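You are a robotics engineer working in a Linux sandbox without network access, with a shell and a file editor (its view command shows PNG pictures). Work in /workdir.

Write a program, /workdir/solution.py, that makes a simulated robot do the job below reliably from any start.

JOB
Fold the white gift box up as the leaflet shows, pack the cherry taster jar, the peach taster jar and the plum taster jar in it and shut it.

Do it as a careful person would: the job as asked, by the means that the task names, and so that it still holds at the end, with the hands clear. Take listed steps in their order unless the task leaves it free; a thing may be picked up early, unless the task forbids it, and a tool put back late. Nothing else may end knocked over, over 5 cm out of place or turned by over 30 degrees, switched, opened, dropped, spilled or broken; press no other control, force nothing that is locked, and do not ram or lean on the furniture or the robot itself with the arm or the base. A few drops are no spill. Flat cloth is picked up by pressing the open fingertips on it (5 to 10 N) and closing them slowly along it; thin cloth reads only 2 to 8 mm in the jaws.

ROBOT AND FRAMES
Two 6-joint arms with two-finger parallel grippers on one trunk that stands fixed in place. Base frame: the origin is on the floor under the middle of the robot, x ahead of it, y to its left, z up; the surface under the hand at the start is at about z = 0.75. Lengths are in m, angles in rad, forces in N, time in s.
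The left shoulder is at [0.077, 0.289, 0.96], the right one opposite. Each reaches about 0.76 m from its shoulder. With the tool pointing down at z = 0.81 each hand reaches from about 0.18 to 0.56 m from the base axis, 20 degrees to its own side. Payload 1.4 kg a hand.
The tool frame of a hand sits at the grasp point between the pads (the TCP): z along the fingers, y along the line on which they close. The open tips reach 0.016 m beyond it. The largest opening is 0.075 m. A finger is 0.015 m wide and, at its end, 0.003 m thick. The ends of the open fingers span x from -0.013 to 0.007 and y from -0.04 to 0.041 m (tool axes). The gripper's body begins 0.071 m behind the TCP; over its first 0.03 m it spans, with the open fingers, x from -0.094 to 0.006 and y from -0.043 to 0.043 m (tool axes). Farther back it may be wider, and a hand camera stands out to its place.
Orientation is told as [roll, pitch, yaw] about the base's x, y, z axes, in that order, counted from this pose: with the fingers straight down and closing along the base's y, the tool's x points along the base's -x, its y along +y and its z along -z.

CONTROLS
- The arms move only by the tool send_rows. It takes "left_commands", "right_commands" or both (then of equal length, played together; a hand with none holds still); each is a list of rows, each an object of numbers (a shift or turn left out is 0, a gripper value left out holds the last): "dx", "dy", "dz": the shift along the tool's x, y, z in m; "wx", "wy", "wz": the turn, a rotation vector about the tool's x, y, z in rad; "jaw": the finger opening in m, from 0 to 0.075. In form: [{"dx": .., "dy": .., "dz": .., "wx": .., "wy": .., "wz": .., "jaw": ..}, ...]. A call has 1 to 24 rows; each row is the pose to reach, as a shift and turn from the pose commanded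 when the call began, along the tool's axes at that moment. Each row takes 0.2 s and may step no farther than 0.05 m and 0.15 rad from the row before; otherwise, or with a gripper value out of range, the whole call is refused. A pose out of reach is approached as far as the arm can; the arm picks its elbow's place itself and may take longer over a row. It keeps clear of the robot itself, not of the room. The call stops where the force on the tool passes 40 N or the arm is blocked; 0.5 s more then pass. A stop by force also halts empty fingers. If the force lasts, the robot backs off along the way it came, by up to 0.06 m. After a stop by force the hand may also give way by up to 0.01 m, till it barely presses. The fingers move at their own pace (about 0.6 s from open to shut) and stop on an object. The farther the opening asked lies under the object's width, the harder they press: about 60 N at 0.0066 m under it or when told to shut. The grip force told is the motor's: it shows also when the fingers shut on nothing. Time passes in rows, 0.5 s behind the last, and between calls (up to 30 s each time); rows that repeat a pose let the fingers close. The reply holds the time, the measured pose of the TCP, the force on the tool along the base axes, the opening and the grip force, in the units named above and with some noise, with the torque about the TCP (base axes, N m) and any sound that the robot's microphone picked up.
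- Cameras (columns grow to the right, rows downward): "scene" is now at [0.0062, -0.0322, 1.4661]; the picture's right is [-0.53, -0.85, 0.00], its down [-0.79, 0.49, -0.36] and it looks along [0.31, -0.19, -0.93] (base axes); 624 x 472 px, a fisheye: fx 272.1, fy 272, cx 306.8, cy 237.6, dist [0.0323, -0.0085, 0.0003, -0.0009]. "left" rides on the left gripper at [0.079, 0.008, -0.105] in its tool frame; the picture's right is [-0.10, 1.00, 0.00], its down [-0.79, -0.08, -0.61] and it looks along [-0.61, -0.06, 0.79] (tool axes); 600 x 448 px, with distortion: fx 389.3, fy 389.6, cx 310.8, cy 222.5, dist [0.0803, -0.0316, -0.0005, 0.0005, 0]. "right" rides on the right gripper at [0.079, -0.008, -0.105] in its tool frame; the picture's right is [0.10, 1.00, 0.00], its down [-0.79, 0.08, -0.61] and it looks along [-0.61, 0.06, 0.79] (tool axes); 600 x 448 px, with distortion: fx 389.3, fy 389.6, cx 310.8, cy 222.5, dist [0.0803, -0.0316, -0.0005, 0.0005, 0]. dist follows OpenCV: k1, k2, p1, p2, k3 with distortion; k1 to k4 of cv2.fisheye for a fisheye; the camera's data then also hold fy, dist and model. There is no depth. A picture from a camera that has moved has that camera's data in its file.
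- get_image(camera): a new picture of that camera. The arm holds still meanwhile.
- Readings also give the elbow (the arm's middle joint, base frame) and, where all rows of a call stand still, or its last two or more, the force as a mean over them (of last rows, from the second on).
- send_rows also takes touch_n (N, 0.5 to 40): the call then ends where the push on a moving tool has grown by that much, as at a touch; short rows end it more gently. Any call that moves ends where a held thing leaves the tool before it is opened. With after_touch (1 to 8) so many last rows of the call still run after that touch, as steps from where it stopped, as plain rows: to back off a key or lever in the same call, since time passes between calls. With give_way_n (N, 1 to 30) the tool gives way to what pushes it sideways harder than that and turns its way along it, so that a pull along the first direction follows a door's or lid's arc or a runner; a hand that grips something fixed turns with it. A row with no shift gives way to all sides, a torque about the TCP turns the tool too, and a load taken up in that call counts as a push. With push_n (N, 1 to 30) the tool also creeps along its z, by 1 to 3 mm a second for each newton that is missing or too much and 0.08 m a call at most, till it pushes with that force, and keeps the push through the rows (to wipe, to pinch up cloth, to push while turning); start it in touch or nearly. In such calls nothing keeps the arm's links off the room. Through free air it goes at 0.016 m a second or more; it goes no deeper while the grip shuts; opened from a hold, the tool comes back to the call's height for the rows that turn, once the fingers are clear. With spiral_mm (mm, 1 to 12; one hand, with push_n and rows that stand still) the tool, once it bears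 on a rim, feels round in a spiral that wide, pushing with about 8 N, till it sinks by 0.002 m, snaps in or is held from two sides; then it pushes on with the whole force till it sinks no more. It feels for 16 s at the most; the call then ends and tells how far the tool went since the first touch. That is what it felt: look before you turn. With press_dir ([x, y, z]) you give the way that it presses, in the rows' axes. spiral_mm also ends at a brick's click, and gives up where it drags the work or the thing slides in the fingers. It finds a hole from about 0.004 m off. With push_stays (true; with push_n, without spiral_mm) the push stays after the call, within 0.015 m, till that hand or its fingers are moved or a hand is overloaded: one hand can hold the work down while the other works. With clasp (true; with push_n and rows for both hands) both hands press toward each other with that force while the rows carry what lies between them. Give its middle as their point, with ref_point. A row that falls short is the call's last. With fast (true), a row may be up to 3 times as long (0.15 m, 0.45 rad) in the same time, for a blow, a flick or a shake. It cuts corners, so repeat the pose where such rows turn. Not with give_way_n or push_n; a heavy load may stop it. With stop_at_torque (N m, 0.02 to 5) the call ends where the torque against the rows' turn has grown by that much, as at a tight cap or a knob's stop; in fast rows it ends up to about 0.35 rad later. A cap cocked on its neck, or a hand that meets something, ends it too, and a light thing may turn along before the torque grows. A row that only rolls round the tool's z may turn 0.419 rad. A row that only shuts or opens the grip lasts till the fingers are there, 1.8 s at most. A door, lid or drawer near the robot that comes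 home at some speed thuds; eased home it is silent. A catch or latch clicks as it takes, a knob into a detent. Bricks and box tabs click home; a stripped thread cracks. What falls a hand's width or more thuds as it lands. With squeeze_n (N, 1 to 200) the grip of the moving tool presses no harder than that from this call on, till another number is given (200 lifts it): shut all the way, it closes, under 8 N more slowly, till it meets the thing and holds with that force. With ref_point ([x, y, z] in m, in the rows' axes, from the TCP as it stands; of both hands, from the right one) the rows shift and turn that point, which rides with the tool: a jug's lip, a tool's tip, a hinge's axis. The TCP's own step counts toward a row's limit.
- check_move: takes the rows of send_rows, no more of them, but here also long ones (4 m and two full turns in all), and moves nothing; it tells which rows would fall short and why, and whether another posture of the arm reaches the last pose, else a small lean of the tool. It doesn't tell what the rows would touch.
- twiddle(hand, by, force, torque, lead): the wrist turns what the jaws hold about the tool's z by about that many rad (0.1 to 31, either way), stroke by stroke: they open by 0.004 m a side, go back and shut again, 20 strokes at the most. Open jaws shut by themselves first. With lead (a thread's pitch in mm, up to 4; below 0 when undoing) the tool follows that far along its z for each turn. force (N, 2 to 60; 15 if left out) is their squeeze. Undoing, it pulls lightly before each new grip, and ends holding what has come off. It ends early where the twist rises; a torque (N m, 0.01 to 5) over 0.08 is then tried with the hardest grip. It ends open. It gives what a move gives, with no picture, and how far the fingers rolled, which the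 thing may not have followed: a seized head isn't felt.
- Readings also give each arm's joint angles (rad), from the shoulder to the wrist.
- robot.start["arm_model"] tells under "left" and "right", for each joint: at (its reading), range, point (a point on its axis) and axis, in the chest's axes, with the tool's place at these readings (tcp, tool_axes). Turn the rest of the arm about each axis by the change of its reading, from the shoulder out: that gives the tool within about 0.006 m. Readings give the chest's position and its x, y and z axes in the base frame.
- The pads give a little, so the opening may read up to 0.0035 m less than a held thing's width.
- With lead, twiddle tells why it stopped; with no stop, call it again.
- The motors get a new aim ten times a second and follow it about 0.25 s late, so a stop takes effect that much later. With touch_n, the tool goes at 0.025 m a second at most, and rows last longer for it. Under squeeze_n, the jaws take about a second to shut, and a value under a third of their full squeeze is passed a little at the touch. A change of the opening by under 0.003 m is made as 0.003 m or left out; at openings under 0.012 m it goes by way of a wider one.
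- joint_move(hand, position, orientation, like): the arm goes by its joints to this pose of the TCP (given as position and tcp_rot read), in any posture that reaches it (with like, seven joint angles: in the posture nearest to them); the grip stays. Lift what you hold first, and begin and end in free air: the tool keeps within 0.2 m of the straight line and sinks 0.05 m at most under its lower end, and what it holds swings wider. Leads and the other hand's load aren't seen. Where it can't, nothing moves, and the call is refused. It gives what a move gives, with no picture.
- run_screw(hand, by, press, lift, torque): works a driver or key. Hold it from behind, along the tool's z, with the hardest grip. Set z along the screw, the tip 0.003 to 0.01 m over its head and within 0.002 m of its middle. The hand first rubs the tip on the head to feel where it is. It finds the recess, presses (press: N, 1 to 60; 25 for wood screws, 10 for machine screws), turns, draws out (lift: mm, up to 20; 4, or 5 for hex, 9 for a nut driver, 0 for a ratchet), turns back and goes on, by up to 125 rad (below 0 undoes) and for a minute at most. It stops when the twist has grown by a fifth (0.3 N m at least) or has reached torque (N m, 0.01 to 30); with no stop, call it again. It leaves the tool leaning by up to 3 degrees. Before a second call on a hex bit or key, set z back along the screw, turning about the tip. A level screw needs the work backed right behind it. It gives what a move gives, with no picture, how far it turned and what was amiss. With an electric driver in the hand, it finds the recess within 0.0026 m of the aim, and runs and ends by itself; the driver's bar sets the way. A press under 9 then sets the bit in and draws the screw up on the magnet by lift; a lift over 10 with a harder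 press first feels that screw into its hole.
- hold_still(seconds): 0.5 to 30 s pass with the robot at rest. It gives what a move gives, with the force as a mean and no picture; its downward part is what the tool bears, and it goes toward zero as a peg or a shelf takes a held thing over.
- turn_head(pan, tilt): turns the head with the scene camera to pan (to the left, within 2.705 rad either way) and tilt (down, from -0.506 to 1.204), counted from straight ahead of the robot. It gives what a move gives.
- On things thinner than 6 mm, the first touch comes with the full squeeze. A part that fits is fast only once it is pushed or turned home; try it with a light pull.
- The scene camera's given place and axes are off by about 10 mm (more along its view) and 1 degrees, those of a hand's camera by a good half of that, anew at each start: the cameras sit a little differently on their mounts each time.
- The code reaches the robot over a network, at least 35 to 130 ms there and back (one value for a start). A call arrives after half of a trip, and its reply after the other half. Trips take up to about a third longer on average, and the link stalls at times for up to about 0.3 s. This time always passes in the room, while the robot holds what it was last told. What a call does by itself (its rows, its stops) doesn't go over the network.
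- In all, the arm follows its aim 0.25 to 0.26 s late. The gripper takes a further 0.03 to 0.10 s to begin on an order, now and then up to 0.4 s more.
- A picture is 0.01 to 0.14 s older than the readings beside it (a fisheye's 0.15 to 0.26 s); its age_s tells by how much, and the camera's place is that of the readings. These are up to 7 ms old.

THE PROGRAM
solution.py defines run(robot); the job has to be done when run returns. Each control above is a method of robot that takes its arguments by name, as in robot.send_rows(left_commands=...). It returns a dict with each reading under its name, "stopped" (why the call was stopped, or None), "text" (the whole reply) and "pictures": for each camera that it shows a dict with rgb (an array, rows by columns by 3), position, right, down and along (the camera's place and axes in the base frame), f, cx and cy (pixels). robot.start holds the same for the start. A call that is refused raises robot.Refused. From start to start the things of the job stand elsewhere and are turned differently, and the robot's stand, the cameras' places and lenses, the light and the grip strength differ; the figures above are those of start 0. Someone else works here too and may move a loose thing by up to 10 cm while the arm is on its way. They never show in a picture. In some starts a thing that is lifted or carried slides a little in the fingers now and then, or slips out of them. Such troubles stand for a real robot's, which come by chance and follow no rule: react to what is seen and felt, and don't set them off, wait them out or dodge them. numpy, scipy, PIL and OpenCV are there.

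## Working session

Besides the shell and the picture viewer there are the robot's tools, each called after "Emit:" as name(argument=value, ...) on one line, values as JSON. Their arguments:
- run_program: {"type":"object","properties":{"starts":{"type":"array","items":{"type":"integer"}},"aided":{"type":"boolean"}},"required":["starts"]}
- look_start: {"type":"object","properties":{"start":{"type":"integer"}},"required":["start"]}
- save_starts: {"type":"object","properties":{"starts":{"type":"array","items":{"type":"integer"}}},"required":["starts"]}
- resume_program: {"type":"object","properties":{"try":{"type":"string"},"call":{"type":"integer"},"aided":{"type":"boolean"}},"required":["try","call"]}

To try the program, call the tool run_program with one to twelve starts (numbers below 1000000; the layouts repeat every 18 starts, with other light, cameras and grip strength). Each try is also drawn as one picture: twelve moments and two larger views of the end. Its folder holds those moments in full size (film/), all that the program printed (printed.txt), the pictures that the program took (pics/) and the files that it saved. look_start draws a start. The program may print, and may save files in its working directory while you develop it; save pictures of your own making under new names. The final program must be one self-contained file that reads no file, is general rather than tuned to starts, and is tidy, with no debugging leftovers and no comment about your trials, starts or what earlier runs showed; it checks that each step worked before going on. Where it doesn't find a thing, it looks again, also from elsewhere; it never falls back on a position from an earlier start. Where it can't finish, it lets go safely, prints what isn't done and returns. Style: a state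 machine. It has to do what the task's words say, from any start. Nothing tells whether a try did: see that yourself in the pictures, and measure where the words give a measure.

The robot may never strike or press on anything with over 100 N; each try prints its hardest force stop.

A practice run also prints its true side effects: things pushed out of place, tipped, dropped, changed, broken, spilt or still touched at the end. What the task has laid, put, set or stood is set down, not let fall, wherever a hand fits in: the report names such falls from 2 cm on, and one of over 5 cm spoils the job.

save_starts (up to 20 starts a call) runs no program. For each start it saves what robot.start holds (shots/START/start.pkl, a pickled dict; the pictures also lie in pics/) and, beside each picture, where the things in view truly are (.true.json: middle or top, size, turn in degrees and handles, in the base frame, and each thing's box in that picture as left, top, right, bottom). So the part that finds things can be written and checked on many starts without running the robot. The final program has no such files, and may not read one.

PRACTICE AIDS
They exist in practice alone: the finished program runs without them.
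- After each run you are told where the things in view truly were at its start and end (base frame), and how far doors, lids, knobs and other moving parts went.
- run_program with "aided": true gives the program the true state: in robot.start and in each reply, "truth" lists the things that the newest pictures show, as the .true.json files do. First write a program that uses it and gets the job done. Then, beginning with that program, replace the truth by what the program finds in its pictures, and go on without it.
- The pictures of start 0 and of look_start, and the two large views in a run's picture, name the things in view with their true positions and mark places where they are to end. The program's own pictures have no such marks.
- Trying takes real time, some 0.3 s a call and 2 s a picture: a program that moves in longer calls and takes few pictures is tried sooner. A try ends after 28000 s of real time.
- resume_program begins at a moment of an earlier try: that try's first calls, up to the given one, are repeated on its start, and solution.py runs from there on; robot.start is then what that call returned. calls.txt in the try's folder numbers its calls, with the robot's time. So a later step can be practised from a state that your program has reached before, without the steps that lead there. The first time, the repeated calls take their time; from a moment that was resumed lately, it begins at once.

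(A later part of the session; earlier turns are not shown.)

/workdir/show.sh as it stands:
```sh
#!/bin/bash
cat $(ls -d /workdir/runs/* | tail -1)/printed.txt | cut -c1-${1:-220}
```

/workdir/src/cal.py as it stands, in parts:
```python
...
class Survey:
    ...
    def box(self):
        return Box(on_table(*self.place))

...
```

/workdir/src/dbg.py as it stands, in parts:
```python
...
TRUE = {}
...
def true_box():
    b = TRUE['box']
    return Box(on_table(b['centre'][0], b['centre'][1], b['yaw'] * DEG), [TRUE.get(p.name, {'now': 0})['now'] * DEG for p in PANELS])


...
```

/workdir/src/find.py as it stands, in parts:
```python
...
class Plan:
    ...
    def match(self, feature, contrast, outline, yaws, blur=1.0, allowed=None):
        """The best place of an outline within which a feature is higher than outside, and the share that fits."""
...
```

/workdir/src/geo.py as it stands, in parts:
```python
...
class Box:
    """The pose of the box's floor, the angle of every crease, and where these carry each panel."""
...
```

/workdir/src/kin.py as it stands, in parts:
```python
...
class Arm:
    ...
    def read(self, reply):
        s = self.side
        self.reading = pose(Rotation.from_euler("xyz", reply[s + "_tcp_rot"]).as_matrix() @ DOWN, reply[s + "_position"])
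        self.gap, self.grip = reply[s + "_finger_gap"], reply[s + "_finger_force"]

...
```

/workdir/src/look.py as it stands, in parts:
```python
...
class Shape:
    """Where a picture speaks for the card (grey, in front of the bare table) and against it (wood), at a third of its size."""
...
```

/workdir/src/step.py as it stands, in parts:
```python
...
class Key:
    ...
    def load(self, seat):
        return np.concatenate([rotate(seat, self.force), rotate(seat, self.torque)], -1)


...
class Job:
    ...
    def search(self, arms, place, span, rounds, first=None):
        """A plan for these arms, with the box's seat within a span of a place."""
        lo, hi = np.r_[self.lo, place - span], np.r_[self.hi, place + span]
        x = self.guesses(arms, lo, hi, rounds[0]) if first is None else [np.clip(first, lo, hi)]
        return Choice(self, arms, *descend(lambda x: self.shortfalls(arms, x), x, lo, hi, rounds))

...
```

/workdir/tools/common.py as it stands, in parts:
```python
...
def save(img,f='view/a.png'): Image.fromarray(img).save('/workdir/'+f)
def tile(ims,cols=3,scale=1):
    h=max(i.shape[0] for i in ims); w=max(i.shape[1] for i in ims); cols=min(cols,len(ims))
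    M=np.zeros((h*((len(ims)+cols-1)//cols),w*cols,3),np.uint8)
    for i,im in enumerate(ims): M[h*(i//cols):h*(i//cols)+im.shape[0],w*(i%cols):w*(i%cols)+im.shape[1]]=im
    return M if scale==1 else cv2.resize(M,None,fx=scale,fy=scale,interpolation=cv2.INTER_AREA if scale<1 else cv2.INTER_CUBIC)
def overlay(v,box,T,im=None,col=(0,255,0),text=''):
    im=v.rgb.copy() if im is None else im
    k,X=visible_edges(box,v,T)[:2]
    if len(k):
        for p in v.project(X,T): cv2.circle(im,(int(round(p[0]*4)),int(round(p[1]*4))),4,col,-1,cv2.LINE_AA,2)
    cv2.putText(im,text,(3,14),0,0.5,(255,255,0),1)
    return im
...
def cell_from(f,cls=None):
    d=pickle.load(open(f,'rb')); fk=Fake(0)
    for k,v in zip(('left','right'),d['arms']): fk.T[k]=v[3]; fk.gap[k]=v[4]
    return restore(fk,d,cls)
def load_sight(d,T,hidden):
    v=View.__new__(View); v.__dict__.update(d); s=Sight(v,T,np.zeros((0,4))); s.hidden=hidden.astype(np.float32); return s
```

```bash
cd /workdir && cat > tools/log.py <<'EOF'
#!/usr/bin/env python3
# log.py RUN START [from to] [-v]: compact log
import sys,re,glob,os
a=[x for x in sys.argv[1:] if x[0]!='-']; v='-v' in sys.argv
d=glob.glob('/workdir/runs/%s_start%s'%(a[0],a[1]))[0]
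f=d+'/log.txt' if os.path.exists(d+'/log.txt') else d+'/printed.txt'
lo,hi=(int(a[2]),int(a[3])) if len(a)>2 else (0,1e9)
t=0; last={}
for l in open(f):
    l=l.rstrip(); m=re.match(r'(\d+) ',l)
    if m: t=int(m[1])
    if not lo<=t<=hi: continue
    if not v and ('   . ' in l or re.match(r'\d+ (--|do) ',l)): continue
    if ' look' in l[:12] and ' box(' in l:
        head,rest=l.split(' box(',1); w=head.split(); cur=dict(x.split('=') for x in w[3:] if '=' in x)
        ch=' '.join('%s=%s'%(k,x) for k,x in cur.items() if abs(int(x)-int(last.get(k,0)))>4); last=cur
        p=rest.split(')')[0].split(); e=rest.split('ERR')[1].split() if 'ERR' in rest else []
        bad=[x for x in e[3:-2] if abs(int(re.search(r'[+-]\d+',x)[0]))>6]
        l='%s L%s %s (%s %s %s) E%s %s'%(w[0],w[2][3:],ch,p[0][1:],p[1],p[3],','.join(e[:2]),' '.join(bad))
    l=l.replace('plan ','P ').replace(' the ',' ').replace('cost ','').replace('room ','').replace('0.','.')
    print(l[:int(os.environ.get('W',170))])
EOF
chmod +x tools/log.py; tools/log.py 073 1 0 2900
```

```text
125 cal .6045215202809591  box(.374 .203 .750 y-102 t0) |  (388 210 y-102 t0) {'cherry': array([ .402, -.257,  .754]), 'peach': array([ .338, -.209,  .754]), 'plum': arra
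125 P lift floor off table: l 96 .01 cpu 3 -> (.41 .17 7)
158 moved (.391 .187 .750 y-45 t0) (.385 .193 .750 y-62 t0) | true  (392 200 y-62 t0)
164 L.90  (.379 .193 y-62) E-13,-7 
164 P lift floor off table: l 19 -.06 cpu 4 -> (.41 .17 7)
187 moved (.401 .176 .750 y-5 t0) (.315 .250 .750 y-31 t0) | true  (389 201 y-40 t0)
196 L.94  (.376 .194 y-41) E-13,-7 
201 L.91  (.376 .195 y-41) E-13,-6 
201 P lift floor off table: l 70 -.69 cpu 4 -> (.41 .17 7)
224 moved (.406 .173 .750 y8 t0) (.394 .182 .750 y-11 t0) | true  (402 189 y-10 t0)
231 L.93  (.389 .182 y-11) E-13,-7 
231 P lift floor off table: l 15 .27 cpu 4 -> (.41 .17 7)
253 moved (.406 .170 .750 y7 t0) (.306 .220 .750 y-44 t0) | true  (412 181 y-4 t0)
258 L.93  (.398 .174 y-4) E-14,-7 
265 L.95  (.399 .173 y-4) E-13,-8 
265 P lift floor off table: l 2 .77 cpu 1
295 L.94 B=7 (.399 .174 y-4) E-13,-7 
295 P raise front wall: l 3 .83 cpu 4
326 L.92 F=40 (.398 .174 y-4) E-14,-8 
326 P raise back wall: r 551 -3.20 cpu 11 -> (.39 .07 31)
346 moved (.398 .174 .760 y-4 t10) (.424 .217 .759 y-22 t10) | true F=40 B=9 (412 182 y-4 t9)
346 moved (.424 .217 .759 y-22 t10) (.397 .179 .759 y-4 t10) | true F=40 B=9 (412 182 y-4 t9)
351 L.94  (.398 .175 y-4) E-14,-7 
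351 P raise back wall: l 448 -1.09 cpu 11 -> (.41 .11 43)
371 moved (.398 .175 .760 y-4 t9) (.497 .230 .758 y45 t9) | true F=40 B=9 (412 182 y-4 t9)
371 moved (.497 .230 .758 y45 t9) (.442 .290 .758 y107 t9) | true F=40 B=9 (412 182 y-4 t9)
379 L.18 F=51 rO=5 (.448 .285 y125) E36,103 F+10
385 L.92 F=40 (.398 .175 y-4) E-14,-7 
394 L.94  (.398 .173 y-4) E-14,-8 
394 P raise back wall: l 335 -1.22 cpu 21 -> (.41 .17 -177)
439 moved (.386 .173 .750 y-62 t0) (.271 .273 .750 y-45 t0) | true F=38 B=9 (395 183 y-24 t9)
446 TROUBLE inspect: left arm is held up
453 moved (.271 .273 .750 y-45 t0) (.383 .193 .750 y-27 t0) | true F=38 B=9 (395 183 y-24 t9)
461 L.93  (.381 .176 y-25) E-14,-7 
461 P raise back wall: l 581 -1.56 cpu 10 -> (.40 .05 22)
500 moved (.401 .054 .750 y23 t0) (.301 .160 .750 y37 t0) | true F=31 (404 97 y8 t10)
516 L.94 F=31 (.389 .090 y7) E-14,-7 
522 L.94  (.390 .089 y7) E-13,-8 
522 P raise back wall: r 77 -1.02 cpu 8 -> (.39 .06 27)
551 moved (.393 .064 .750 y28 t0) (.387 .111 .750 y28 t0) | true F=31 B=10 (411 85 y16 t10)
558 L.91  (.395 .079 y15) E-16,-6 
567 L.96  (.396 .079 y15) E-15,-6 
567 P raise back wall: r 10 .28 cpu 9 -> (.39 .07 30)
597 moved (.389 .071 .750 y31 t0) (.336 .165 .750 y53 t0) | true F=31 B=11 (409 82 y20 t10)
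603 L.96  (.394 .075 y20) E-15,-7 
608 L.95  (.394 .075 y20) E-15,-7 
608 P raise back wall: r 5 .67 cpu 5
645 L.93 B=51 (.406 .069 y15) E-14,-6 
645 P crease front wall: l 2 1.43 cpu 2
670 TROUBLE fold: right arm is held up
685 L.91  (.405 .069 y15) E-15,-6 
685 P crease front wall: l 1 1.44 cpu 1
731 L.95 F=95 rfe=-42 lfe=-42 (.406 .069 y15) E-14,-6 
731 P crease back wall: l 986 -2.72 cpu 4 -> (.47 .08 61)
767 L.66 F=87 L=-20 (.473 .080 y62) E-14,-10 L-20
767 P crease back wall: r 761 -2.28 cpu 4 -> (.42 .21 -2)
794 moved (.418 .213 .750 y-3 t0) (.468 .337 .750 y17 t0) | true F=87 B=48 lfe=-42 rfe=-42 (433 218 y-2 t0)
801 L.62 B=53 L=-8 (.420 .212 y-3) E-13,-6 L-8
811 L.81 B=48 (.420 .211 y-3) E-13,-7 
811 P crease back wall: l 1 1.04 cpu 1
850 moved (.420 .211 .750 y-3 t0) (.432 .229 .750 y-3 t0) | true F=87 B=86 lfe=-42 lbe=-9 (446 229 y-2 t0)
858 L.81 B=86 rbe=-9 lbe=-9 (.433 .222 y-2) E-13,-7 rbe-8
858 P fold right front ear in: l 1640 -1.33 cpu 24 -> (.44 .24 -97)
916 L.79  (.438 .241 y-98) E-14,-7 
916 P fold right front ear in: l 18 .80 cpu 5
928 moved (.438 .241 .750 y-98 t0) (.450 .329 .750 y-93 t0) | true F=86 B=81 lfe=-42 lbe=-9 rfe=-42 (452 248 y-97 t0)
937 L.73  (.439 .241 y-98) E-13,-7 
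943 L.80  (.439 .241 y-98) E-13,-7 
943 P fold right front ear in: l 30 .53 cpu 6
955 moved (.439 .241 .750 y-98 t0) (.451 .317 .750 y-94 t0) | true F=86 B=81 lfe=-42 lbe=-9 rfe=-42 (452 248 y-97 t0)
963 L.75  (.440 .240 y-98) E-12,-8 
970 L.84  (.440 .239 y-98) E-12,-9 
970 P fold right front ear in: l 19 .87 cpu 8
1001 moved (.440 .239 .750 y-98 t0) (.440 .339 .750 y-78 t0) | true F=96 B=81 lfe=-42 lbe=-9 rfe=5 (468 259 y-90 t0)
1011 L.79 F=96 rfe=88 (.455 .252 y-90) E-13,-7 rfe+83
1016 L.77 rfe=94 (.456 .251 y-90) E-12,-8 rfe+88
1016 P fold right back ear in: l 19 .64 cpu 5
1028 moved (.456 .251 .750 y-90 t0) (.456 .313 .750 y-89 t0) | true F=96 B=81 lfe=-42 lbe=-9 rfe=5 (468 259 y-90 t0)
1038 L.77  (.456 .251 y-90) E-12,-8 rfe+88
1043 L.78 rfe=89 (.456 .252 y-90) E-12,-7 rfe+83
1043 P fold right back ear in: l 21 .63 cpu 5
1054 moved (.456 .252 .750 y-90 t0) (.459 .320 .750 y-90 t0) | true F=96 B=81 lfe=-42 lbe=-9 rfe=5 (468 259 y-90 t0)
1061 L.78  (.454 .253 y-90) E-14,-6 rfe+83
1067 L.77  (.455 .251 y-90) E-13,-8 rfe+83
1067 P fold right back ear in: l 22 .57 cpu 6
1080 moved (.455 .251 .750 y-90 t0) (.455 .328 .750 y-85 t0) | true F=96 B=81 lfe=-42 lbe=-9 rfe=5 (468 259 y-90 t0)
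1086 L.81  (.455 .252 y-90) E-13,-7 rfe+83
1091 L.80  (.456 .251 y-90) E-12,-8 rfe+83
1091 P fold right back ear in: l 21 .60 cpu 5
1128 L.81 B=66 rfe=84 rbe=83 (.456 .251 y-90) E-12,-8 rfe+78
1128 P fold left front ear in: r 2924 -7.25 cpu 23 -> (.45 .22 46)
1181 L.87 F=86 (.453 .227 y36) E-12,-6 rfe+78
1181 P fold left front ear in: l 13 1.21 cpu 3
1225 L.86 F=80 rfe=79 lfe=93 (.453 .226 y36) E-12,-7 rfe+73
1225 P fold left back ear in: l 56 -.31 cpu 8 -> (.46 .20 96)
1263 L.85 F=86 rfe=74 lbe=-12 (.459 .214 y66) E-12,-7 rfe+68
1263 P fold right front ear in: r 964 -6.01 cpu 12 -> (.44 .20 -77)
1301 L.83 lbe=-7 (.442 .207 y-59) E-13,-5 rfe+68
1301 P fold right front ear in: l 38 .18 cpu 9 -> (.40 .18 -71)
1339 L.79 rfe=79 (.403 .181 y-71) E-13,-7 rfe+73
1339 P fold left back ear in: r 329 -2.81 cpu 17 -> (.42 .16 93)
1384 L.82 rfe=74 lfe=92 (.421 .168 y55) E-12,-7 rfe+68
1384 P fold right front ear in: r 96 -1.32 cpu 10 -> (.38 .14 -60)
1418 L.89 rfe=84 lfe=97 (.377 .144 y-60) E-14,-6 rfe+78
1418 P fold left back ear in: r 32 .06 cpu 12 -> (.43 .15 95)
1462 L.82 rfe=74 (.421 .148 y66) E-15,-6 rfe+68
1462 P fold right front ear in: r 28 .13 cpu 9 -> (.40 .12 -62)
1502 L.87 rfe=79 (.402 .124 y-60) E-14,-6 rfe+73
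1502 P fold left back ear in: r 33 .05 cpu 11 -> (.47 .14 82)
1544 L.77 rfe=73 (.404 .133 y3) E-13,-5 rfe+67
1544 P fold right front ear in: r 201 -1.10 cpu 9 -> (.39 .12 -60)
1583 L.82 rfe=78 (.395 .116 y-60) E-14,-6 rfe+72
1583 P fold left back ear in: r 19 .50 cpu 9 -> (.43 .15 97)
1625 L.76 rfe=58 (.424 .143 y65) E-16,-6 rfe+52
1625 P fold right front ear in: r 20 .14 cpu 5 -> (.41 .17 -74)
1661 L.86 rfe=68 (.415 .173 y-60) E-13,-6 rfe+63
1661 P fold right front ear in: l 4 .76 cpu 3
1684 moved (.415 .173 .750 y-60 t0) (.315 .270 .750 y-43 t0) | true F=80 B=70 lfe=93 lbe=-7 rfe=-4 rbe=83 (428 179 y-60 t0)
1695 L.77 F=78 rfe=-2 (.413 .174 y-60) E-15,-5 
1704 L.74  (.415 .174 y-60) E-13,-5 
1704 P fold right front ear in: l 3 1.40 cpu 2
1730 moved (.415 .174 .750 y-60 t0) (.327 .274 .750 y-46 t0) | true F=80 B=70 lfe=93 lbe=-7 rfe=90 rbe=83 (428 179 y-60 t0)
1738 L.06 F=73 B=55 L=-11 rfe=72 rbe=79 lfe=74 (.280 .321 y-31) E-148,142 F-7 B-15 L-10 rfe-18 lfe-18
1746 L.05 F=100 B=77 L=-4 rfe=36 rbe=86 lfe=99 (.374 .380 y-85) E-54,201 F+19 rfe-54 lbe+8
1752 L.82 F=80 B=71 rfe=93 lfe=93 lbe=-7 (.415 .173 y-60) E-13,-6 
1760 L.76 TK=5 (.414 .172 y-60) E-14,-7 
1760 P fold left back ear in: r 372 -3.13 cpu 15 -> (.46 .14 82)
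1809 L.83 F=86 (.416 .159 y2) E-13,-6 
1809 P fold left back ear in: l 221 -1.07 cpu 10 -> (.44 .15 87)
1853 L.90  (.441 .149 y87) E-14,-6 
1853 P fold left back ear in: l 7 1.10 cpu 2
1888 L.83 lbe=94 (.441 .149 y87) E-14,-6 
1888 P raise right side wall: l 0 1.33 cpu 0
1924 L.88 rO=23 (.441 .150 y87) E-14,-7 
1924 P raise left side wall: l 1303 -5.58 cpu 3 -> (.44 .15 50)
1965 L.86  (.438 .153 y51) E-14,-6 
1965 P raise left side wall: l 0 1.60 cpu 0
2003 L.83 rfe=94 lO=23 (.437 .153 y51) E-14,-6 
2003 P roll right side wall over: r 610 -2.05 cpu 11 -> (.37 .18 -60)
2043 L.86 rfe=87 (.375 .177 y-61) E-13,-6 
2043 P roll right side wall over: l 8 .83 cpu 5
2108 moved (.375 .177 .750 y-61 t0) (.363 .227 .750 y-63 t0) | true F=89 rfe=89 rbe=90 rO=90 rT=81 rI=98 (389 182 y-60 t0)
2115 L.53 rO=89 rT=93 rI=92 (.375 .175 y-61) E-14,-7 B-20 rbe-7 rT+12 lT-7 lI+8
2124 L.54  (.376 .175 y-60) E-13,-7 B-19 rbe-7 rT+14 lT-8 lI+7
2132 L.63 rI=98 lfe=99 (.375 .176 y-61) E-14,-6 B-20 rT+11 lT-9 lI+9
2132 P roll left side wall over: l 5135 -4.77 cpu 13 -> (.39 -.00 -95)
2173 L.71 B=76 L=20 TK=-7 rW=6 lfe=93 (.384 .002 y-95) E-15,-5 B-13 L+20 rT+10 lT-10 lI+12
2173 P roll left side wall over: r 15 .72 cpu 5
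2242 L.73 lO=90 lT=86 lI=95 (.389 .001 y-95) E-16,-6 B-11 L+17 rW+8 rT+9
2242 P cherry: r 3 .85 cpu 1
2253 jar cherry .68 [ .4   -.258  .754] true [[.422, -.252, .773]]
2262 P cherry: r 1 .88 cpu 0
2265 moved (.389 .001 .750 y-95 t0) (.389 -.029 .750 y-96 t0) | true F=89 B=91 lfe=90 lO=90 lT=81 lI=98 rT=81 rI=98 (407 6 y-93 t0)
2265 moved (.389 -.029 .750 y-96 t0) (.403 -.003 .750 y-101 t0) | true F=89 B=91 lfe=90 lO=90 lT=81 lI=98 rT=81 rI=98 (407 6 y-93 t0)
2273 L.76 L=12 TK=5 lW=9 (.389 -.001 y-95) E-18,-8 B-10 L+12 rbe-7 rW+11 rT+9 lW+9
2273 P cherry: r 2 .84 cpu 0
2282 moved (.389 -.001 .751 y-95 t0) (.483 -.004 .750 y-56 t0) | true F=89 B=91 lfe=90 lbe=90 lO=90 lT=81 lI=98 rT=81 (407 7 y-94 t0)
2282 moved (.483 -.004 .750 y-56 t0) (.403 .002 .750 y-93 t0) | true F=89 B=91 lfe=90 lbe=90 lO=90 lT=81 lI=98 rT=81 (407 7 y-94 t0)
2292 L.67  (.391 -.001 y-94) E-16,-8 B-8 L+11 rbe-7 rW+7 rT+9
2292 P cherry: r 2 .80 cpu 0
2302 moved (.391 -.001 .750 y-94 t1) (.391 -.030 .750 y-97 t0) | true F=89 B=91 lfe=90 lbe=90 lO=90 lT=81 lI=98 rT=81 (407 7 y-94 t0)
2302 moved (.391 -.030 .750 y-97 t0) (.403 -.004 .750 y-103 t0) | true F=89 B=91 lfe=90 lbe=90 lO=90 lT=81 lI=98 rT=81 (407 7 y-94 t0)
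2310 L.77  (.392 -.000 y-95) E-15,-7 L+9 rbe-7 rW+8 rT+9
2310 P cherry: r 3 .76 cpu 0
2331 jar cherry 1.44 [.389 .051 .753] true [[.404, .056, .772]]
2331 P peach: r 5 .85 cpu 2
2342 jar peach 1.00 [ .342 -.209  .754] true [[.359, -.202, .773]]
2351 P peach: r 4 .85 cpu 0
2367 jar peach 1.20 [.387 .005 .753] true [[.402, .009, .772]]
2367 P plum: l 7 .71 cpu 1
2386 TROUBLE pick_jar: left arm is held up
2391 moved (.392 -.000 .750 y-95 t0) (.430 .053 .750 y-148 t0) | true lfe=90 lO=90 lT=81 lI=98 rO=90 rT=81 rI=98 (417 18 y-85 t0)
2398 L.77  (.402 .011 y-85) E-15,-7 rbe-7 rT+9
2404 L.83  (.402 .011 y-85) E-15,-7 rT+10
2404 P plum: l 12 .59 cpu 1
2414 jar plum .96 [ .262 -.188  .754] true [[.278, -.182, .773]]
2414 P plum: l 25 .16 cpu 5 -> (.40 .01 -127)
2433 moved (.402 .011 .749 y-85 t0) (.502 .108 .750 y-122 t0) | true F=90 B=89 L=7 lbe=89 lO=90 lT=81 lI=98 rT=81 rI=98 (417 18 y-85 t0)
2433 moved (.502 .108 .750 y-122 t0) (.414 .014 .750 y-89 t0) | true F=90 B=89 L=7 lbe=89 lO=90 lT=81 lI=98 rT=81 rI=98 (417 18 y-85 t0)
2441 L.66  (.401 .011 y-85) E-16,-7 rbe-7 rT+10
2441 P plum: l 23 .19 cpu 5 -> (.40 .01 -126)
2456 moved (.401 .011 .750 y-85 t0) (.475 .023 .750 y-81 t0) | true F=90 B=89 L=7 lbe=89 lO=90 lT=81 lI=98 rfe=90 rT=81 (417 18 y-85 t0)
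2464 L.80  (.414 .008 y-79) E-16,-6 rbe-7 rT+10
2469 L.78  (.414 .007 y-79) E-16,-7 rbe-7 rT+10
2469 P plum: l 14 .41 cpu 4 -> (.41 .01 -54)
2498 L.68  (.412 .006 y-56) E-15,-5 rbe-7 rT+9
2498 P plum: l 5 .74 cpu 1
2507 jar plum 1.01 [ .261 -.187  .754] true [[.278, -.182, .773]]
2517 P plum: l 3 .74 cpu 0
2529 jar plum 1.07 [ .435 -.032  .753] true [[.449, -.025, .772]]
2529 P fold right wing: l 6691 -1.09 cpu 5 -> (.41 .01 -87)
2538 moved (.412 .006 .750 y-56 t0) (.468 .044 .750 y-62 t0) | true F=90 B=89 L=7 lO=90 lT=81 lI=98 rfe=90 rT=81 rI=98 (429 11 y-54 t0)
2538 moved (.468 .044 .750 y-62 t0) (.424 .006 .750 y-56 t0) | true F=90 B=89 L=7 lO=90 lT=81 lI=98 rfe=90 rT=81 rI=98 (429 11 y-54 t0)
2546 L.73  (.413 .006 y-55) E-16,-5 rbe-7 rT+11
2546 P fold right wing: l 2103 -3.67 cpu 5 -> (.44 -.03 -96)
2577 L.70  (.447 -.024 y-95) E-16,-5 rbe-7 rT+11
2577 P fold right wing: l 2 1.10 cpu 1
2583 moved (.447 -.024 .750 y-95 t0) (.497 -.024 .750 y-132 t0) | true F=89 B=89 L=7 lbe=90 lO=90 lT=81 lI=98 (463 -19 y-94 t0)
2583 moved (.497 -.024 .750 y-132 t0) (.447 -.018 .750 y-98 t0) | true F=89 B=89 L=7 lbe=90 lO=90 lT=81 lI=98 (463 -19 y-94 t0)
2589 L.78  (.447 -.025 y-95) E-16,-6 rbe-7 rT+10
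2589 P fold right wing: l 2 1.09 cpu 1
2632 L.69 rW=69 (.450 -.025 y-94) E-15,-7 rbe-7 rT+10
2632 P fold left wing: r 4 .90 cpu 2
2683 L.75 rW=78 lW=68 (.451 -.025 y-95) E-16,-6 rbe-7 rW+9 rT+9
2683 P fold tuck: l 0 1.48 cpu 0
2717 moved (.451 -.025 .749 y-95 t0) (.469 -.031 .750 y-92 t0) | true F=90 B=90 L=11 TK=38 lO=90 lT=82 lI=97 lW=68 rT=83 rI=96 rW=68 (482 -23 y-95 t0)
2722 L.74 TK=37 rW=68 (.467 -.029 y-95) E-15,-6 rbe-7 rT+9
2722 P crease tuck: l 2 1.48 cpu 0
2755 L.77 TK=70 (.467 -.029 y-95) E-15,-6 rbe-7
2755 P crease right wing: l 286 -2.76 cpu 8 -> (.35 .02 -71)
2755 TROUBLE reseat: box can't be moved
2780 L.78  (.466 -.030 y-95) E-16,-7 
2780 P crease right wing: l 272 -2.62 cpu 6 -> (.35 .02 -71)
2780 TROUBLE reseat: box can't be moved
2806 L.74  (.467 -.030 y-95) E-15,-7 rbe-7
2806 P crease right wing: l 286 -2.75 cpu 6 -> (.35 .02 -71)
2806 TROUBLE reseat: box can't be moved
2831 L.78  (.467 -.030 y-95) E-15,-7 rbe-7
2831 P crease right wing: l 275 -2.64 cpu 6 -> (.36 .01 -71)
2831 TROUBLE reseat: box can't be moved
2857 L.77  (.467 -.029 y-95) E-15,-6 
2857 P crease right wing: l 291 -2.75 cpu 8 -> (.36 .01 -71)
2857 TROUBLE reseat: box can't be moved
2885 L.71  (.467 -.029 y-95) E-15,-6 rbe-7
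2885 P crease right wing: l 275 -2.64 cpu 10 -> (.35 .15 -131)
2885 TROUBLE reseat: box can't be moved
```

```bash
cd /workdir && tools/log.py 073 3 0 640; echo; tools/log.py 073 11 0 2000 | grep -v "crease right wing\|can't be moved" | head -130
```

```text
119 cal .5631062562953624  box(.396 .143 .750 y-56 t0) |  (393 142 y-56 t0) {'cherry': array([ .543, -.189,  .754]), 'peach': array([ .464, -.181,  .754]), 'plum': array(
119 P lift floor off table: l 10 .31 cpu 4 -> (.41 .14 2)
150 moved (.407 .139 .750 y1 t0) (.457 .239 .750 y36 t0) | true  (420 134 y-40 t0)
158 L.13  (.497 .153 y73) E77,19 
163 L.95  (.423 .134 y-40) E3,-0 
171 L.94  (.423 .133 y-40) E3,-1 
171 P lift floor off table: l 38 -.49 cpu 4 -> (.41 .13 1)
199 moved (.408 .133 .750 y2 t0) (.414 .136 .750 y-14 t0) | true  (408 136 y-13 t0)
209 L.95  (.411 .136 y-13) E3,-0 
209 P lift floor off table: l 1 .69 cpu 2
237 L.94 B=6 (.411 .136 y-13) E3,0 
237 P raise front wall: l 2 .85 cpu 3
264 L.94 F=38 (.410 .137 y-13) E2,0 
264 P raise back wall: l 301 -.95 cpu 11 -> (.41 .03 24)
294 moved (.407 .031 .750 y24 t0) (.425 .057 .750 y24 t0) | true F=31 B=10 (419 49 y22 t10)
301 L.96 F=31 (.422 .050 y22) E3,1 
301 P raise back wall: r 18 .35 cpu 21 -> (.38 .18 -130)
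343 moved (.406 .099 .750 y-35 t0) (.403 .081 .750 y-1 t0) | true F=31 B=6 (399 71 y-3 t5)
350 L.90  (.403 .071 y-3) E4,-0 
350 P raise back wall: r 129 -1.07 cpu 27 -> (.42 .24 145)
393 TROUBLE reseat: a move was stopped: stopped in row 7 (left hand): force on tool passed its limit at 40 N (the readings are from after stop); commanded pose is now mea
409 L.93  (.401 .072 y-3) E2,1 
409 P raise back wall: r 125 -1.42 cpu 9 -> (.39 .03 28)
441 moved (.393 .033 .750 y28 t0) (.387 .187 .750 y-28 t0) | true F=31 B=7 (391 51 y15 t7)
446 L.95  (.394 .050 y15) E3,-1 
451 L.91  (.394 .050 y15) E3,-1 
451 P raise back wall: r 130 -.66 cpu 10 -> (.39 .01 30)
477 moved (.389 .014 .750 y31 t0) (.395 .046 .750 y25 t0) | true F=31 B=8 (389 33 y21 t8)
483 L.91  (.392 .034 y21) E3,1 
483 P raise back wall: r 2 1.05 cpu 3
512 moved (.392 .034 .757 y21 t7) (.438 -.051 .789 y4 t48) | true F=31 B=66 (411 -9 y23 t0)
518 L.18 F=10 B=64 L=-8 (.415 -.061 y12) E22,-59 F-21 L-10
525 L.96 F=31 B=51 (.417 -.006 y23) E2,1 
539 L.91  (.418 -.006 y23) E3,1 
539 P crease front wall: l 20 1.23 cpu 3
587 L.86 F=100 rfe=-38 lfe=-42 (.418 -.005 y23) E3,2 
587 P crease back wall: r 63 -.61 cpu 3 -> (.48 .12 61)
617 L.92 F=86 rfe=-43 (.483 .117 y62) E4,-0 
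617 P crease back wall: r 1 1.34 cpu 0

126 cal .7397770793066629  box(.347 .168 .750 y-64 t0) |  (340 170 y-64 t0) {'cherry': array([ .506, -.138,  .754]), 'peach': array([ .427, -.132,  .754]), 'plum': array(
126 P lift floor off table: l 3 .72 cpu 2
166 L.94  (.347 .168 y-64) E7,-1 
166 P lift floor off table: l 3 .72 cpu 2
190 moved (.347 .168 .752 y-64 t1) (.453 .307 .750 y-44 t0) | true B=23 L=3 (379 189 y-64 t33)
199 L.94 B=13 (.397 .194 y-64) E7,-1 
208 L.92  (.397 .192 y-64) E7,-3 
208 P raise front wall: l 1 1.50 cpu 4
239 L.84 F=30 (.395 .193 y-64) E5,-2 
239 P raise back wall: l 479 -1.05 cpu 10 -> (.39 .07 29)
272 moved (.407 .116 .750 y-6 t0) (.387 .157 .750 y-21 t0) | true F=22 (376 153 y-22 t6)
280 L.83 F=22 (.383 .153 y-22) E6,-1 
280 P raise back wall: r 376 -2.85 cpu 8 -> (.40 .06 24)
312 moved (.396 .056 .750 y25 t0) (.396 .115 .750 y10 t0) | true F=12 (390 112 y9 t15)
322 L.93 F=11 (.395 .111 y9) E5,-1 
322 P raise front wall: l 1 1.60 cpu 2
350 L.93 F=43 (.396 .112 y9) E6,-1 
350 P raise back wall: r 116 -.89 cpu 9 -> (.40 .06 30)
384 TROUBLE reseat: a move was stopped: stopped in row 8 (right hand): force on tool passed its limit at 40 N (the readings are from after stop); commanded pose is now me
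392 moved (.396 .110 .750 y9 t0) (.390 .098 .750 y18 t0) | true B=15 (388 98 y15 t15)
401 L.94  (.394 .095 y15) E6,-3 
401 P raise back wall: r 36 .01 cpu 9 -> (.39 .05 31)
431 moved (.389 .049 .750 y32 t0) (.384 .061 .750 y25 t0) | true F=42 B=15 (388 67 y25 t15)
437 L.90  (.396 .063 y27) E5,-2 
437 P raise back wall: r 3 .81 cpu 2
466 moved (.396 .063 .764 y27 t15) (.425 -.034 .789 y-7 t48) | true F=42 B=68 (394 58 y27 t13)
474 L.96 B=46 (.394 .071 y27) E7,-3 
484 L.94  (.393 .072 y27) E6,-2 
484 P crease front wall: l 0 1.51 cpu 2
528 L.96  (.394 .070 y27) E7,-3 
528 P crease front wall: l 0 1.53 cpu 2
566 moved (.394 .070 .789 y27 t46) (.422 .023 .787 y13 t45) | true F=97 B=49 lfe=-43 (395 57 y28 t1)
573 L.96 F=96 B=50 rfe=-43 lfe=-42 (.402 .055 y27) E7,-2 
586 L.95  (.401 .056 y28) E6,-1 
586 P crease back wall: r 148 -1.33 cpu 5 -> (.41 .18 1)
621 L.82 F=87 (.413 .178 y2) E7,-1 
621 P crease back wall: l 2 .75 cpu 1
665 L.81 B=86 TK=-2 rbe=-8 lbe=-8 (.417 .178 y4) E5,-1 rbe-8
665 P fold right front ear in: r 1012 -2.86 cpu 11 -> (.37 .15 -54)
703 L.84 B=81 (.368 .143 y-54) E7,-1 
703 P fold right front ear in: l 14 1.13 cpu 4
742 TROUBLE inspect: left arm is held up
754 L.87 F=81 rfe=93 (.367 .145 y-53) E5,-0 
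754 P fold right back ear in: l 97 -.83 cpu 12 -> (.38 .21 -77)
794 L.88 F=87 (.374 .204 y-77) E6,-1 
794 P fold right back ear in: l 17 .66 cpu 5
827 L.88 B=65 rbe=79 (.375 .205 y-77) E7,-0 
827 P fold left front ear in: r 280 -2.34 cpu 19 -> (.40 .21 46)
873 L.91  (.400 .213 y46) E6,-2 
873 P fold left front ear in: l 5 1.29 cpu 5
913 L.90 F=78 lfe=94 (.400 .214 y46) E6,-1 
913 P fold left back ear in: l 150 -1.14 cpu 15 -> (.42 .21 97)
958 L.87 F=86 (.421 .217 y98) E7,-1 
958 P fold left back ear in: l 4 1.06 cpu 4
997 L.80 lbe=93 (.419 .216 y98) E5,-2 
997 P raise right side wall: l 0 1.60 cpu 0
1030 L.85 rO=22 (.419 .217 y98) E7,-2 
1030 P raise left side wall: l 225 -.33 cpu 3 -> (.42 .22 66)
1069 L.84  (.414 .222 y67) E6,-0 
1069 P raise left side wall: l 0 1.60 cpu 1
1112 L.83 lO=23 (.411 .221 y68) E6,-2 
1112 P roll right side wall over: r 552 -1.18 cpu 16 -> (.39 .19 -62)
1158 L.89  (.392 .195 y-58) E6,-1 
1158 P roll right side wall over: l 7 .84 cpu 7
1230 L.71 B=75 L=19 TK=-6 rW=6 rO=90 rT=92 rI=93 lW=6 (.395 .193 y-58) E7,-1 B-12 L+19 rbe-11 rT+9
1230 P roll left side wall over: l 4732 -5.85 cpu 40 -> (.36 .14 57)
1284 L.77 lbe=89 (.360 .138 y58) E6,-1 B-10 L+18 TK-7 rbe-11 rT+9
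1284 P roll left side wall over: l 11 .76 cpu 7
1350 L.65 lO=89 lT=92 lI=65 (.354 .138 y58) E6,0 B-12 L+20 TK-8 rbe-11 rW+8 rT+9 lW+8 lT+8 lI-30
1350 P cherry: r 3 .86 cpu 1
1362 jar cherry 1.49 [ .51  -.141  .754] true [[.503, -.14, .773]]
1373 P cherry: r 1 .99 cpu 0
1385 jar cherry .14 [.329 .092 .753] true [[.322, .093, .772]]
1390 jar cherry .08 [ .532 -.052  .754] true [[.322, .093, .772]]
1390 jar cherry .85 [.329 .092 .753] true [[.322, .093, .772]]
1401 jar cherry 1.10 [.328 .092 .753] true [[.322, .093, .772]]
1414 L.69 L=14 (.354 .138 y57) E6,-0 B-10 L+15 rbe-11 rW+7 rT+9 lT+8 lI-30
1414 P peach: r 2 .85 cpu 2
1425 jar peach 1.12 [ .43  -.135  .754] true [[.423, -.134, .773]]
1434 P peach: r 1 .99 cpu 1
1446 jar peach .46 [.354 .132 .753] true [[.347, .13, .772]]
1446 P plum: l 2 .86 cpu 2
1458 jar plum .98 [ .349 -.127  .754] true [[.344, -.127, .773]]
1467 P plum: l 1 1.03 cpu 0
1478 jar plum .65 [.377 .174 .753] true [[.371, .174, .772]]
1478 P fold right wing: r 2 1.21 cpu 1
1518 moved (.354 .138 .750 y57 t0) (.330 .114 .750 y76 t0) | true F=90 lfe=90 lbe=90 lO=90 lT=93 lI=86 rT=82 rW=34 (319 122 y72 t0)
1523 L.69 B=87 rW=35 (.325 .120 y72) E7,-2 rbe-10 rT+9 lI-21
1523 P fold right wing: r 7 1.40 cpu 1
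1571 L.73 rW=71 (.323 .123 y73) E6,-1 rbe-10 rT+9 lI-21
1571 P fold left wing: r 705 -1.01 cpu 10 -> (.42 .10 -76)
1613 L.68  (.404 .108 y-52) E5,-0 rbe-11 rT+9 lI-21
1613 P fold left wing: r 8 .73 cpu 2
1664 L.58 lW=69 (.408 .107 y-53) E6,-2 rbe-11 rT+9 lI-21
1670 L.65  (.408 .108 y-54) E6,-1 rbe-12 rT+9 lI-21
1670 P fold tuck: l 3 .56 cpu 1
1715 L.73 L=10 TK=38 (.417 .115 y-56) E5,1 rbe-12 lI-21
1715 P crease tuck: l 0 1.57 cpu 0
1752 L.80 TK=66 (.418 .114 y-55) E6,-0 rbe-12 lI-21
1780 L.75 rW=64 (.418 .113 y-55) E6,-1 rbe-12 lI-21
1809 L.66  (.417 .114 y-56) E5,-0 rbe-12 lI-21
1838 L.71  (.418 .113 y-56) E6,-1 rbe-11 lI-21
1866 L.75  (.418 .114 y-56) E6,-0 rbe-11 lI-21
1895 L.72  (.417 .113 y-56) E5,-1 rbe-11 lI-21
1924 L.71  (.417 .114 y-55) E5,-0 rbe-11 lI-21
1953 L.74  (.417 .113 y-55) E5,-1 rbe-11 lI-21
1971 L.72  (.419 .113 y-55) E7,-1 rbe-11 lI-21
1989 L.71  (.417 .113 y-56) E5,-1 rbe-11 lI-21
1989 TROUBLE plan: no way to roll left side wall over
```

```bash
cd /workdir && tools/log.py 073 3 617 720 -v; echo; tools/log.py 073 3 358 393 -v; tools/log.py 073 11 126 192 -v | grep -v '^[0-9]* --'
```

```text
617 L.92 F=86 B=50 rfe=-43 lfe=-42 (.483 .117 y62) E4,-0 
617 -- PLAN n265
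617 P crease back wall: r 1 1.34 cpu 0
617 -- FOLD n265 crease back wall
627 do Pinch -66 190 -.47 -.76 .48 .12 1.08
629    . r -54,138,104 F 3,-1,-1 g26 | F=86 B=50 (479 117 y62 t0)
631    . r -53,138,103 F 1,-1,-1 g2 | F=86 B=50 (479 118 y62 t0)
634    . r -50,-56,101 F 0,1,-7 g2 | F=86 B=134 L=-4 lfe=-42 (504 110 y58 t0)
648    . r -49,-80,71 F 2,1,-11 g2 | F=86 B=145 L=4 lfe=-42 lbe=-20 (503 111 y58 t0)
650    . r -49,48,136 F -1,0,-1 g2 | F=86 B=93 lfe=-42 lbe=-8 (481 122 y62 t0)
651    . r -52,48,133 F 0,0,0 g26 | F=86 B=88 lfe=-42 lbe=-8 (481 122 y62 t0)
653    . r -107,49,163 F -3,0,2 g26 | F=86 B=85 lfe=-42 lbe=-8 (481 121 y63 t0)
653 -- INSPECT n277
653 moved (.483 .117 .751 y62 t0) (.507 .307 .750 y93 t0) | true F=86 B=85 lfe=-42 lbe=-8 (481 121 y63 t0)
661 TROUBLE inspect: right arm is held up
661 -- RECOVER n284
669 -- INSPECT n287
669 moved (.507 .307 .750 y93 t0) (.481 .410 .750 y127 t0) | true B=80 lbe=-8 rbe=-8 (514 150 y60 t0)
677 L.07 F=77 B=87 rbe=-27 lbe=-9 (.449 .475 y126) E-64,324 F-9 B+11 rbe-19
684 L.07 F=100 B=120 L=11 rfe=-15 rbe=-17 lfe=-28 lbe=8 (.366 .179 y124) E-145,28 F+14 B+45 L+10 rfe+27 rbe-9 lfe+14 lbe+15
689 L.07 F=66 B=63 L=-2 rfe=-43 rbe=-5 lfe=-42 lbe=40 (.399 .239 y-43) E-110,86 F-20 B-10 lbe+47
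697 L.10 F=47 B=34 rfe=-28 rbe=66 rW=12 rO=-7 rI=-4 lfe=-27 lbe=-8 lO=5 lT=8 (.481 .393 y119) E-30,241 F-39 B-40 rfe+14 rbe+73 rW+12 rO-7 lfe+14 lT+7
707 L.02 F=76 B=102 L=3 TK=7 rbe=23 rO=-22 rT=-17 lfe=-42 (.402 .519 y-41) E-109,367 F-10 B+29 rfe+15 rbe+30 rO-22 rT-16
707 TROUBLE inspect: box can't be made out
707 -- RECOVER n313
719 -- INSPECT n315

382 do Drag+Drag -.18 -.02 -.08 .00 1.40 .00 .00 1.40 .04 .04 .01 -.01 -.49 -.00 -.00 -.49 .40 .07 -.06
387    . l 36,38,4 F 0,0,0 g0 | F=31 B=7 (399 71 y-3 t0) stopped in row 7 (left hand): force on tool passed its limit at 40 N (the readings are from after stop); commande
389    . l 36,39,3 F 0,0,0 g0 | F=31 B=7 (399 71 y-3 t0)
392    . r -173,-24,4 F 0,0,0 g0 | F=31 B=7 (399 71 y-3 t1)
393 TROUBLE reseat: a move was stopped: stopped in row 7 (left hand): force on tool passed its limit at 40 N (the readings are from after stop); commanded pose is now mea
393 -- RECOVER n162
126 cal .7397770793066629  box(.347 .168 .750 y-64 t0) |  (340 170 y-64 t0) {'cherry': array([ .506, -.138,  .754]), 'peach': array([ .427, -.132,  .754]), 'plum': array(
126 P lift floor off table: l 3 .72 cpu 2
142 do Press+Pry 19 89 .12 -.26 -3.79 27 .09 -.89 .35 .17 -1.12
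143    . l 18,92,11 F 1,0,-1 g0 |  (340 170 y-64 t0)
145    . l 14,89,1 F 0,-3,-19 g0 |  (340 170 y-64 t0)
152    . r 32,-113,1 F 0,0,-2 g39 |  (340 170 y-64 t0)
157    . r 25,-17,106 F 1,0,1 g39 |  (340 169 y-64 t2) right hand out of reach, approached as far as arm can: row 23 (row 23: arm would meet other arm; short by .005 m an
158    . r 25,-17,106 F 1,0,1 g39 |  (340 169 y-64 t2) right hand out of reach, approached as far as arm can: row 1 (row 1: arm would meet other arm; short by .012 m and 
160    . l 15,98,39 F 0,0,1 g0 |  (340 169 y-64 t2)
166 L.94  (.347 .168 y-64) E7,-1 
166 P lift floor off table: l 3 .72 cpu 2
174 do Press+Pry 19 91 .12 -.25 2.47 27 .09 -.17 .35 .17 -1.12
175    . l 19,93,11 F 1,0,-1 g0 |  (340 169 y-64 t2)
177    . l 13,92,0 F 0,-3,-19 g0 |  (340 169 y-64 t2)
182    . r 33,-113,2 F 0,0,-1 g39 |  (340 169 y-64 t1)
187    . r 27,-41,102 F 0,4,-1 g39 | F=7 B=41 (352 175 y-64 t42) right hand out of reach, approached as far as arm can: row 23 (row 23: arm would meet other arm; short by
188    . r 27,-37,103 F 0,4,-1 g39 | F=6 B=43 (353 176 y-64 t43) right hand out of reach, approached as far as arm can: row 1 (row 1: arm would meet other arm; short by .
190    . l 15,100,39 F 0,0,0 g0 | B=23 L=3 (379 189 y-64 t33)
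190 moved (.347 .168 .752 y-64 t1) (.453 .307 .750 y-44 t0) | true B=23 L=3 (379 189 y-64 t33)
```

```bash
cd /workdir && cat >> tools/common.py <<'EOF'
def load_look(f):
    d=pickle.load(open(f,'rb')); sights=[]
    for v,T,h in d['sights']:
        v=dict(v,rgb=cv2.imdecode(v['rgb'],1)); sights.append(load_sight(v,T,np.frombuffer(zlib.decompress(h),bool).reshape(v['rgb'].shape[:2])))
    run=os.path.dirname(f); n=int(re.findall(r'\d+',os.path.basename(f))[0])
    cps=sorted(glob.glob(run+'/cp*.pkl'),key=lambda g:abs(int(re.findall(r'\d+',os.path.basename(g))[0])-n))
    d['cell']=cell_from(cps[0]); d['sights']=sights; d['expected']=Box(*d['expected']); TRUE.clear(); TRUE.update(d['true']); d['truth']=true_box()
    return d
def numbered(pat): return sorted(glob.glob(pat),key=lambda g:(os.path.dirname(g),int(re.findall(r'\d+',os.path.basename(g))[0])))
EOF
cat > /tmp/v.py <<'EOF'
exec(open('/workdir/tools/common.py').read())
ims=[]
for f in sys.argv[1:]:
    d=load_look(f)
    for s in d['sights']:
        sh=Shape(s,d['cell'].bare); v=np.clip(sh.votes,-1,1)
        im=np.stack([np.clip(-v,0,1)*160,np.clip(v,0,1)*255,0*v],-1).astype(np.uint8)
        ims+=[cv2.resize(overlay(s.view,d['expected'],s.T),(400,300)),cv2.resize(im,(400,300))]
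save(tile(ims,4))
EOF
ls runs/073_start3/moved* runs/073_start1/moved* | tr '\n' ' '; python3 /tmp/v.py runs/073_start3/moved278.pkl $(ls -v runs/073_start3/moved*|head -1) $(ls -v runs/073_start1/moved*|sed -n 5p) $(ls -v runs/073_start1/moved*|sed -n 17p)
```

```text
runs/073_start1/moved1019.pkl runs/073_start1/moved1037.pkl runs/073_start1/moved1038.pkl runs/073_start1/moved1047.pkl runs/073_start1/moved1092.pkl runs/073_start1/moved1093.pkl runs/073_start1/moved110.pkl runs/073_start1/moved1116.pkl runs/073_start1/moved1117.pkl runs/073_start1/moved1175.pkl runs/073_start1/moved156.pkl runs/073_start1/moved157.pkl runs/073_start1/moved165.pkl runs/073_start1/moved166.pkl runs/073_start1/moved191.pkl runs/073_start1/moved200.pkl runs/073_start1/moved216.pkl runs/073_start1/moved238.pkl runs/073_start1/moved257.pkl runs/073_start1/moved347.pkl runs/073_start1/moved370.pkl runs/073_start1/moved393.pkl runs/073_start1/moved407.pkl runs/073_start1/moved430.pkl runs/073_start1/moved443.pkl runs/073_start1/moved457.pkl runs/073_start1/moved471.pkl runs/073_start1/moved63.pkl runs/073_start1/moved703.pkl runs/073_start1/moved725.pkl runs/073_start1/moved77.pkl runs/073_start1/moved885.pkl runs/073_start1/moved958.pkl runs/073_start1/moved959.pkl runs/073_start1/moved96.pkl runs/073_start1/moved967.pkl runs/073_start1/moved968.pkl runs/073_start1/moved976.pkl runs/073_start1/moved977.pkl runs/073_start3/moved134.pkl runs/073_start3/moved148.pkl runs/073_start3/moved181.pkl runs/073_start3/moved200.pkl runs/073_start3/moved217.pkl runs/073_start3/moved278.pkl runs/073_start3/moved288.pkl runs/073_start3/moved61.pkl runs/073_start3/moved86.pkl 
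```

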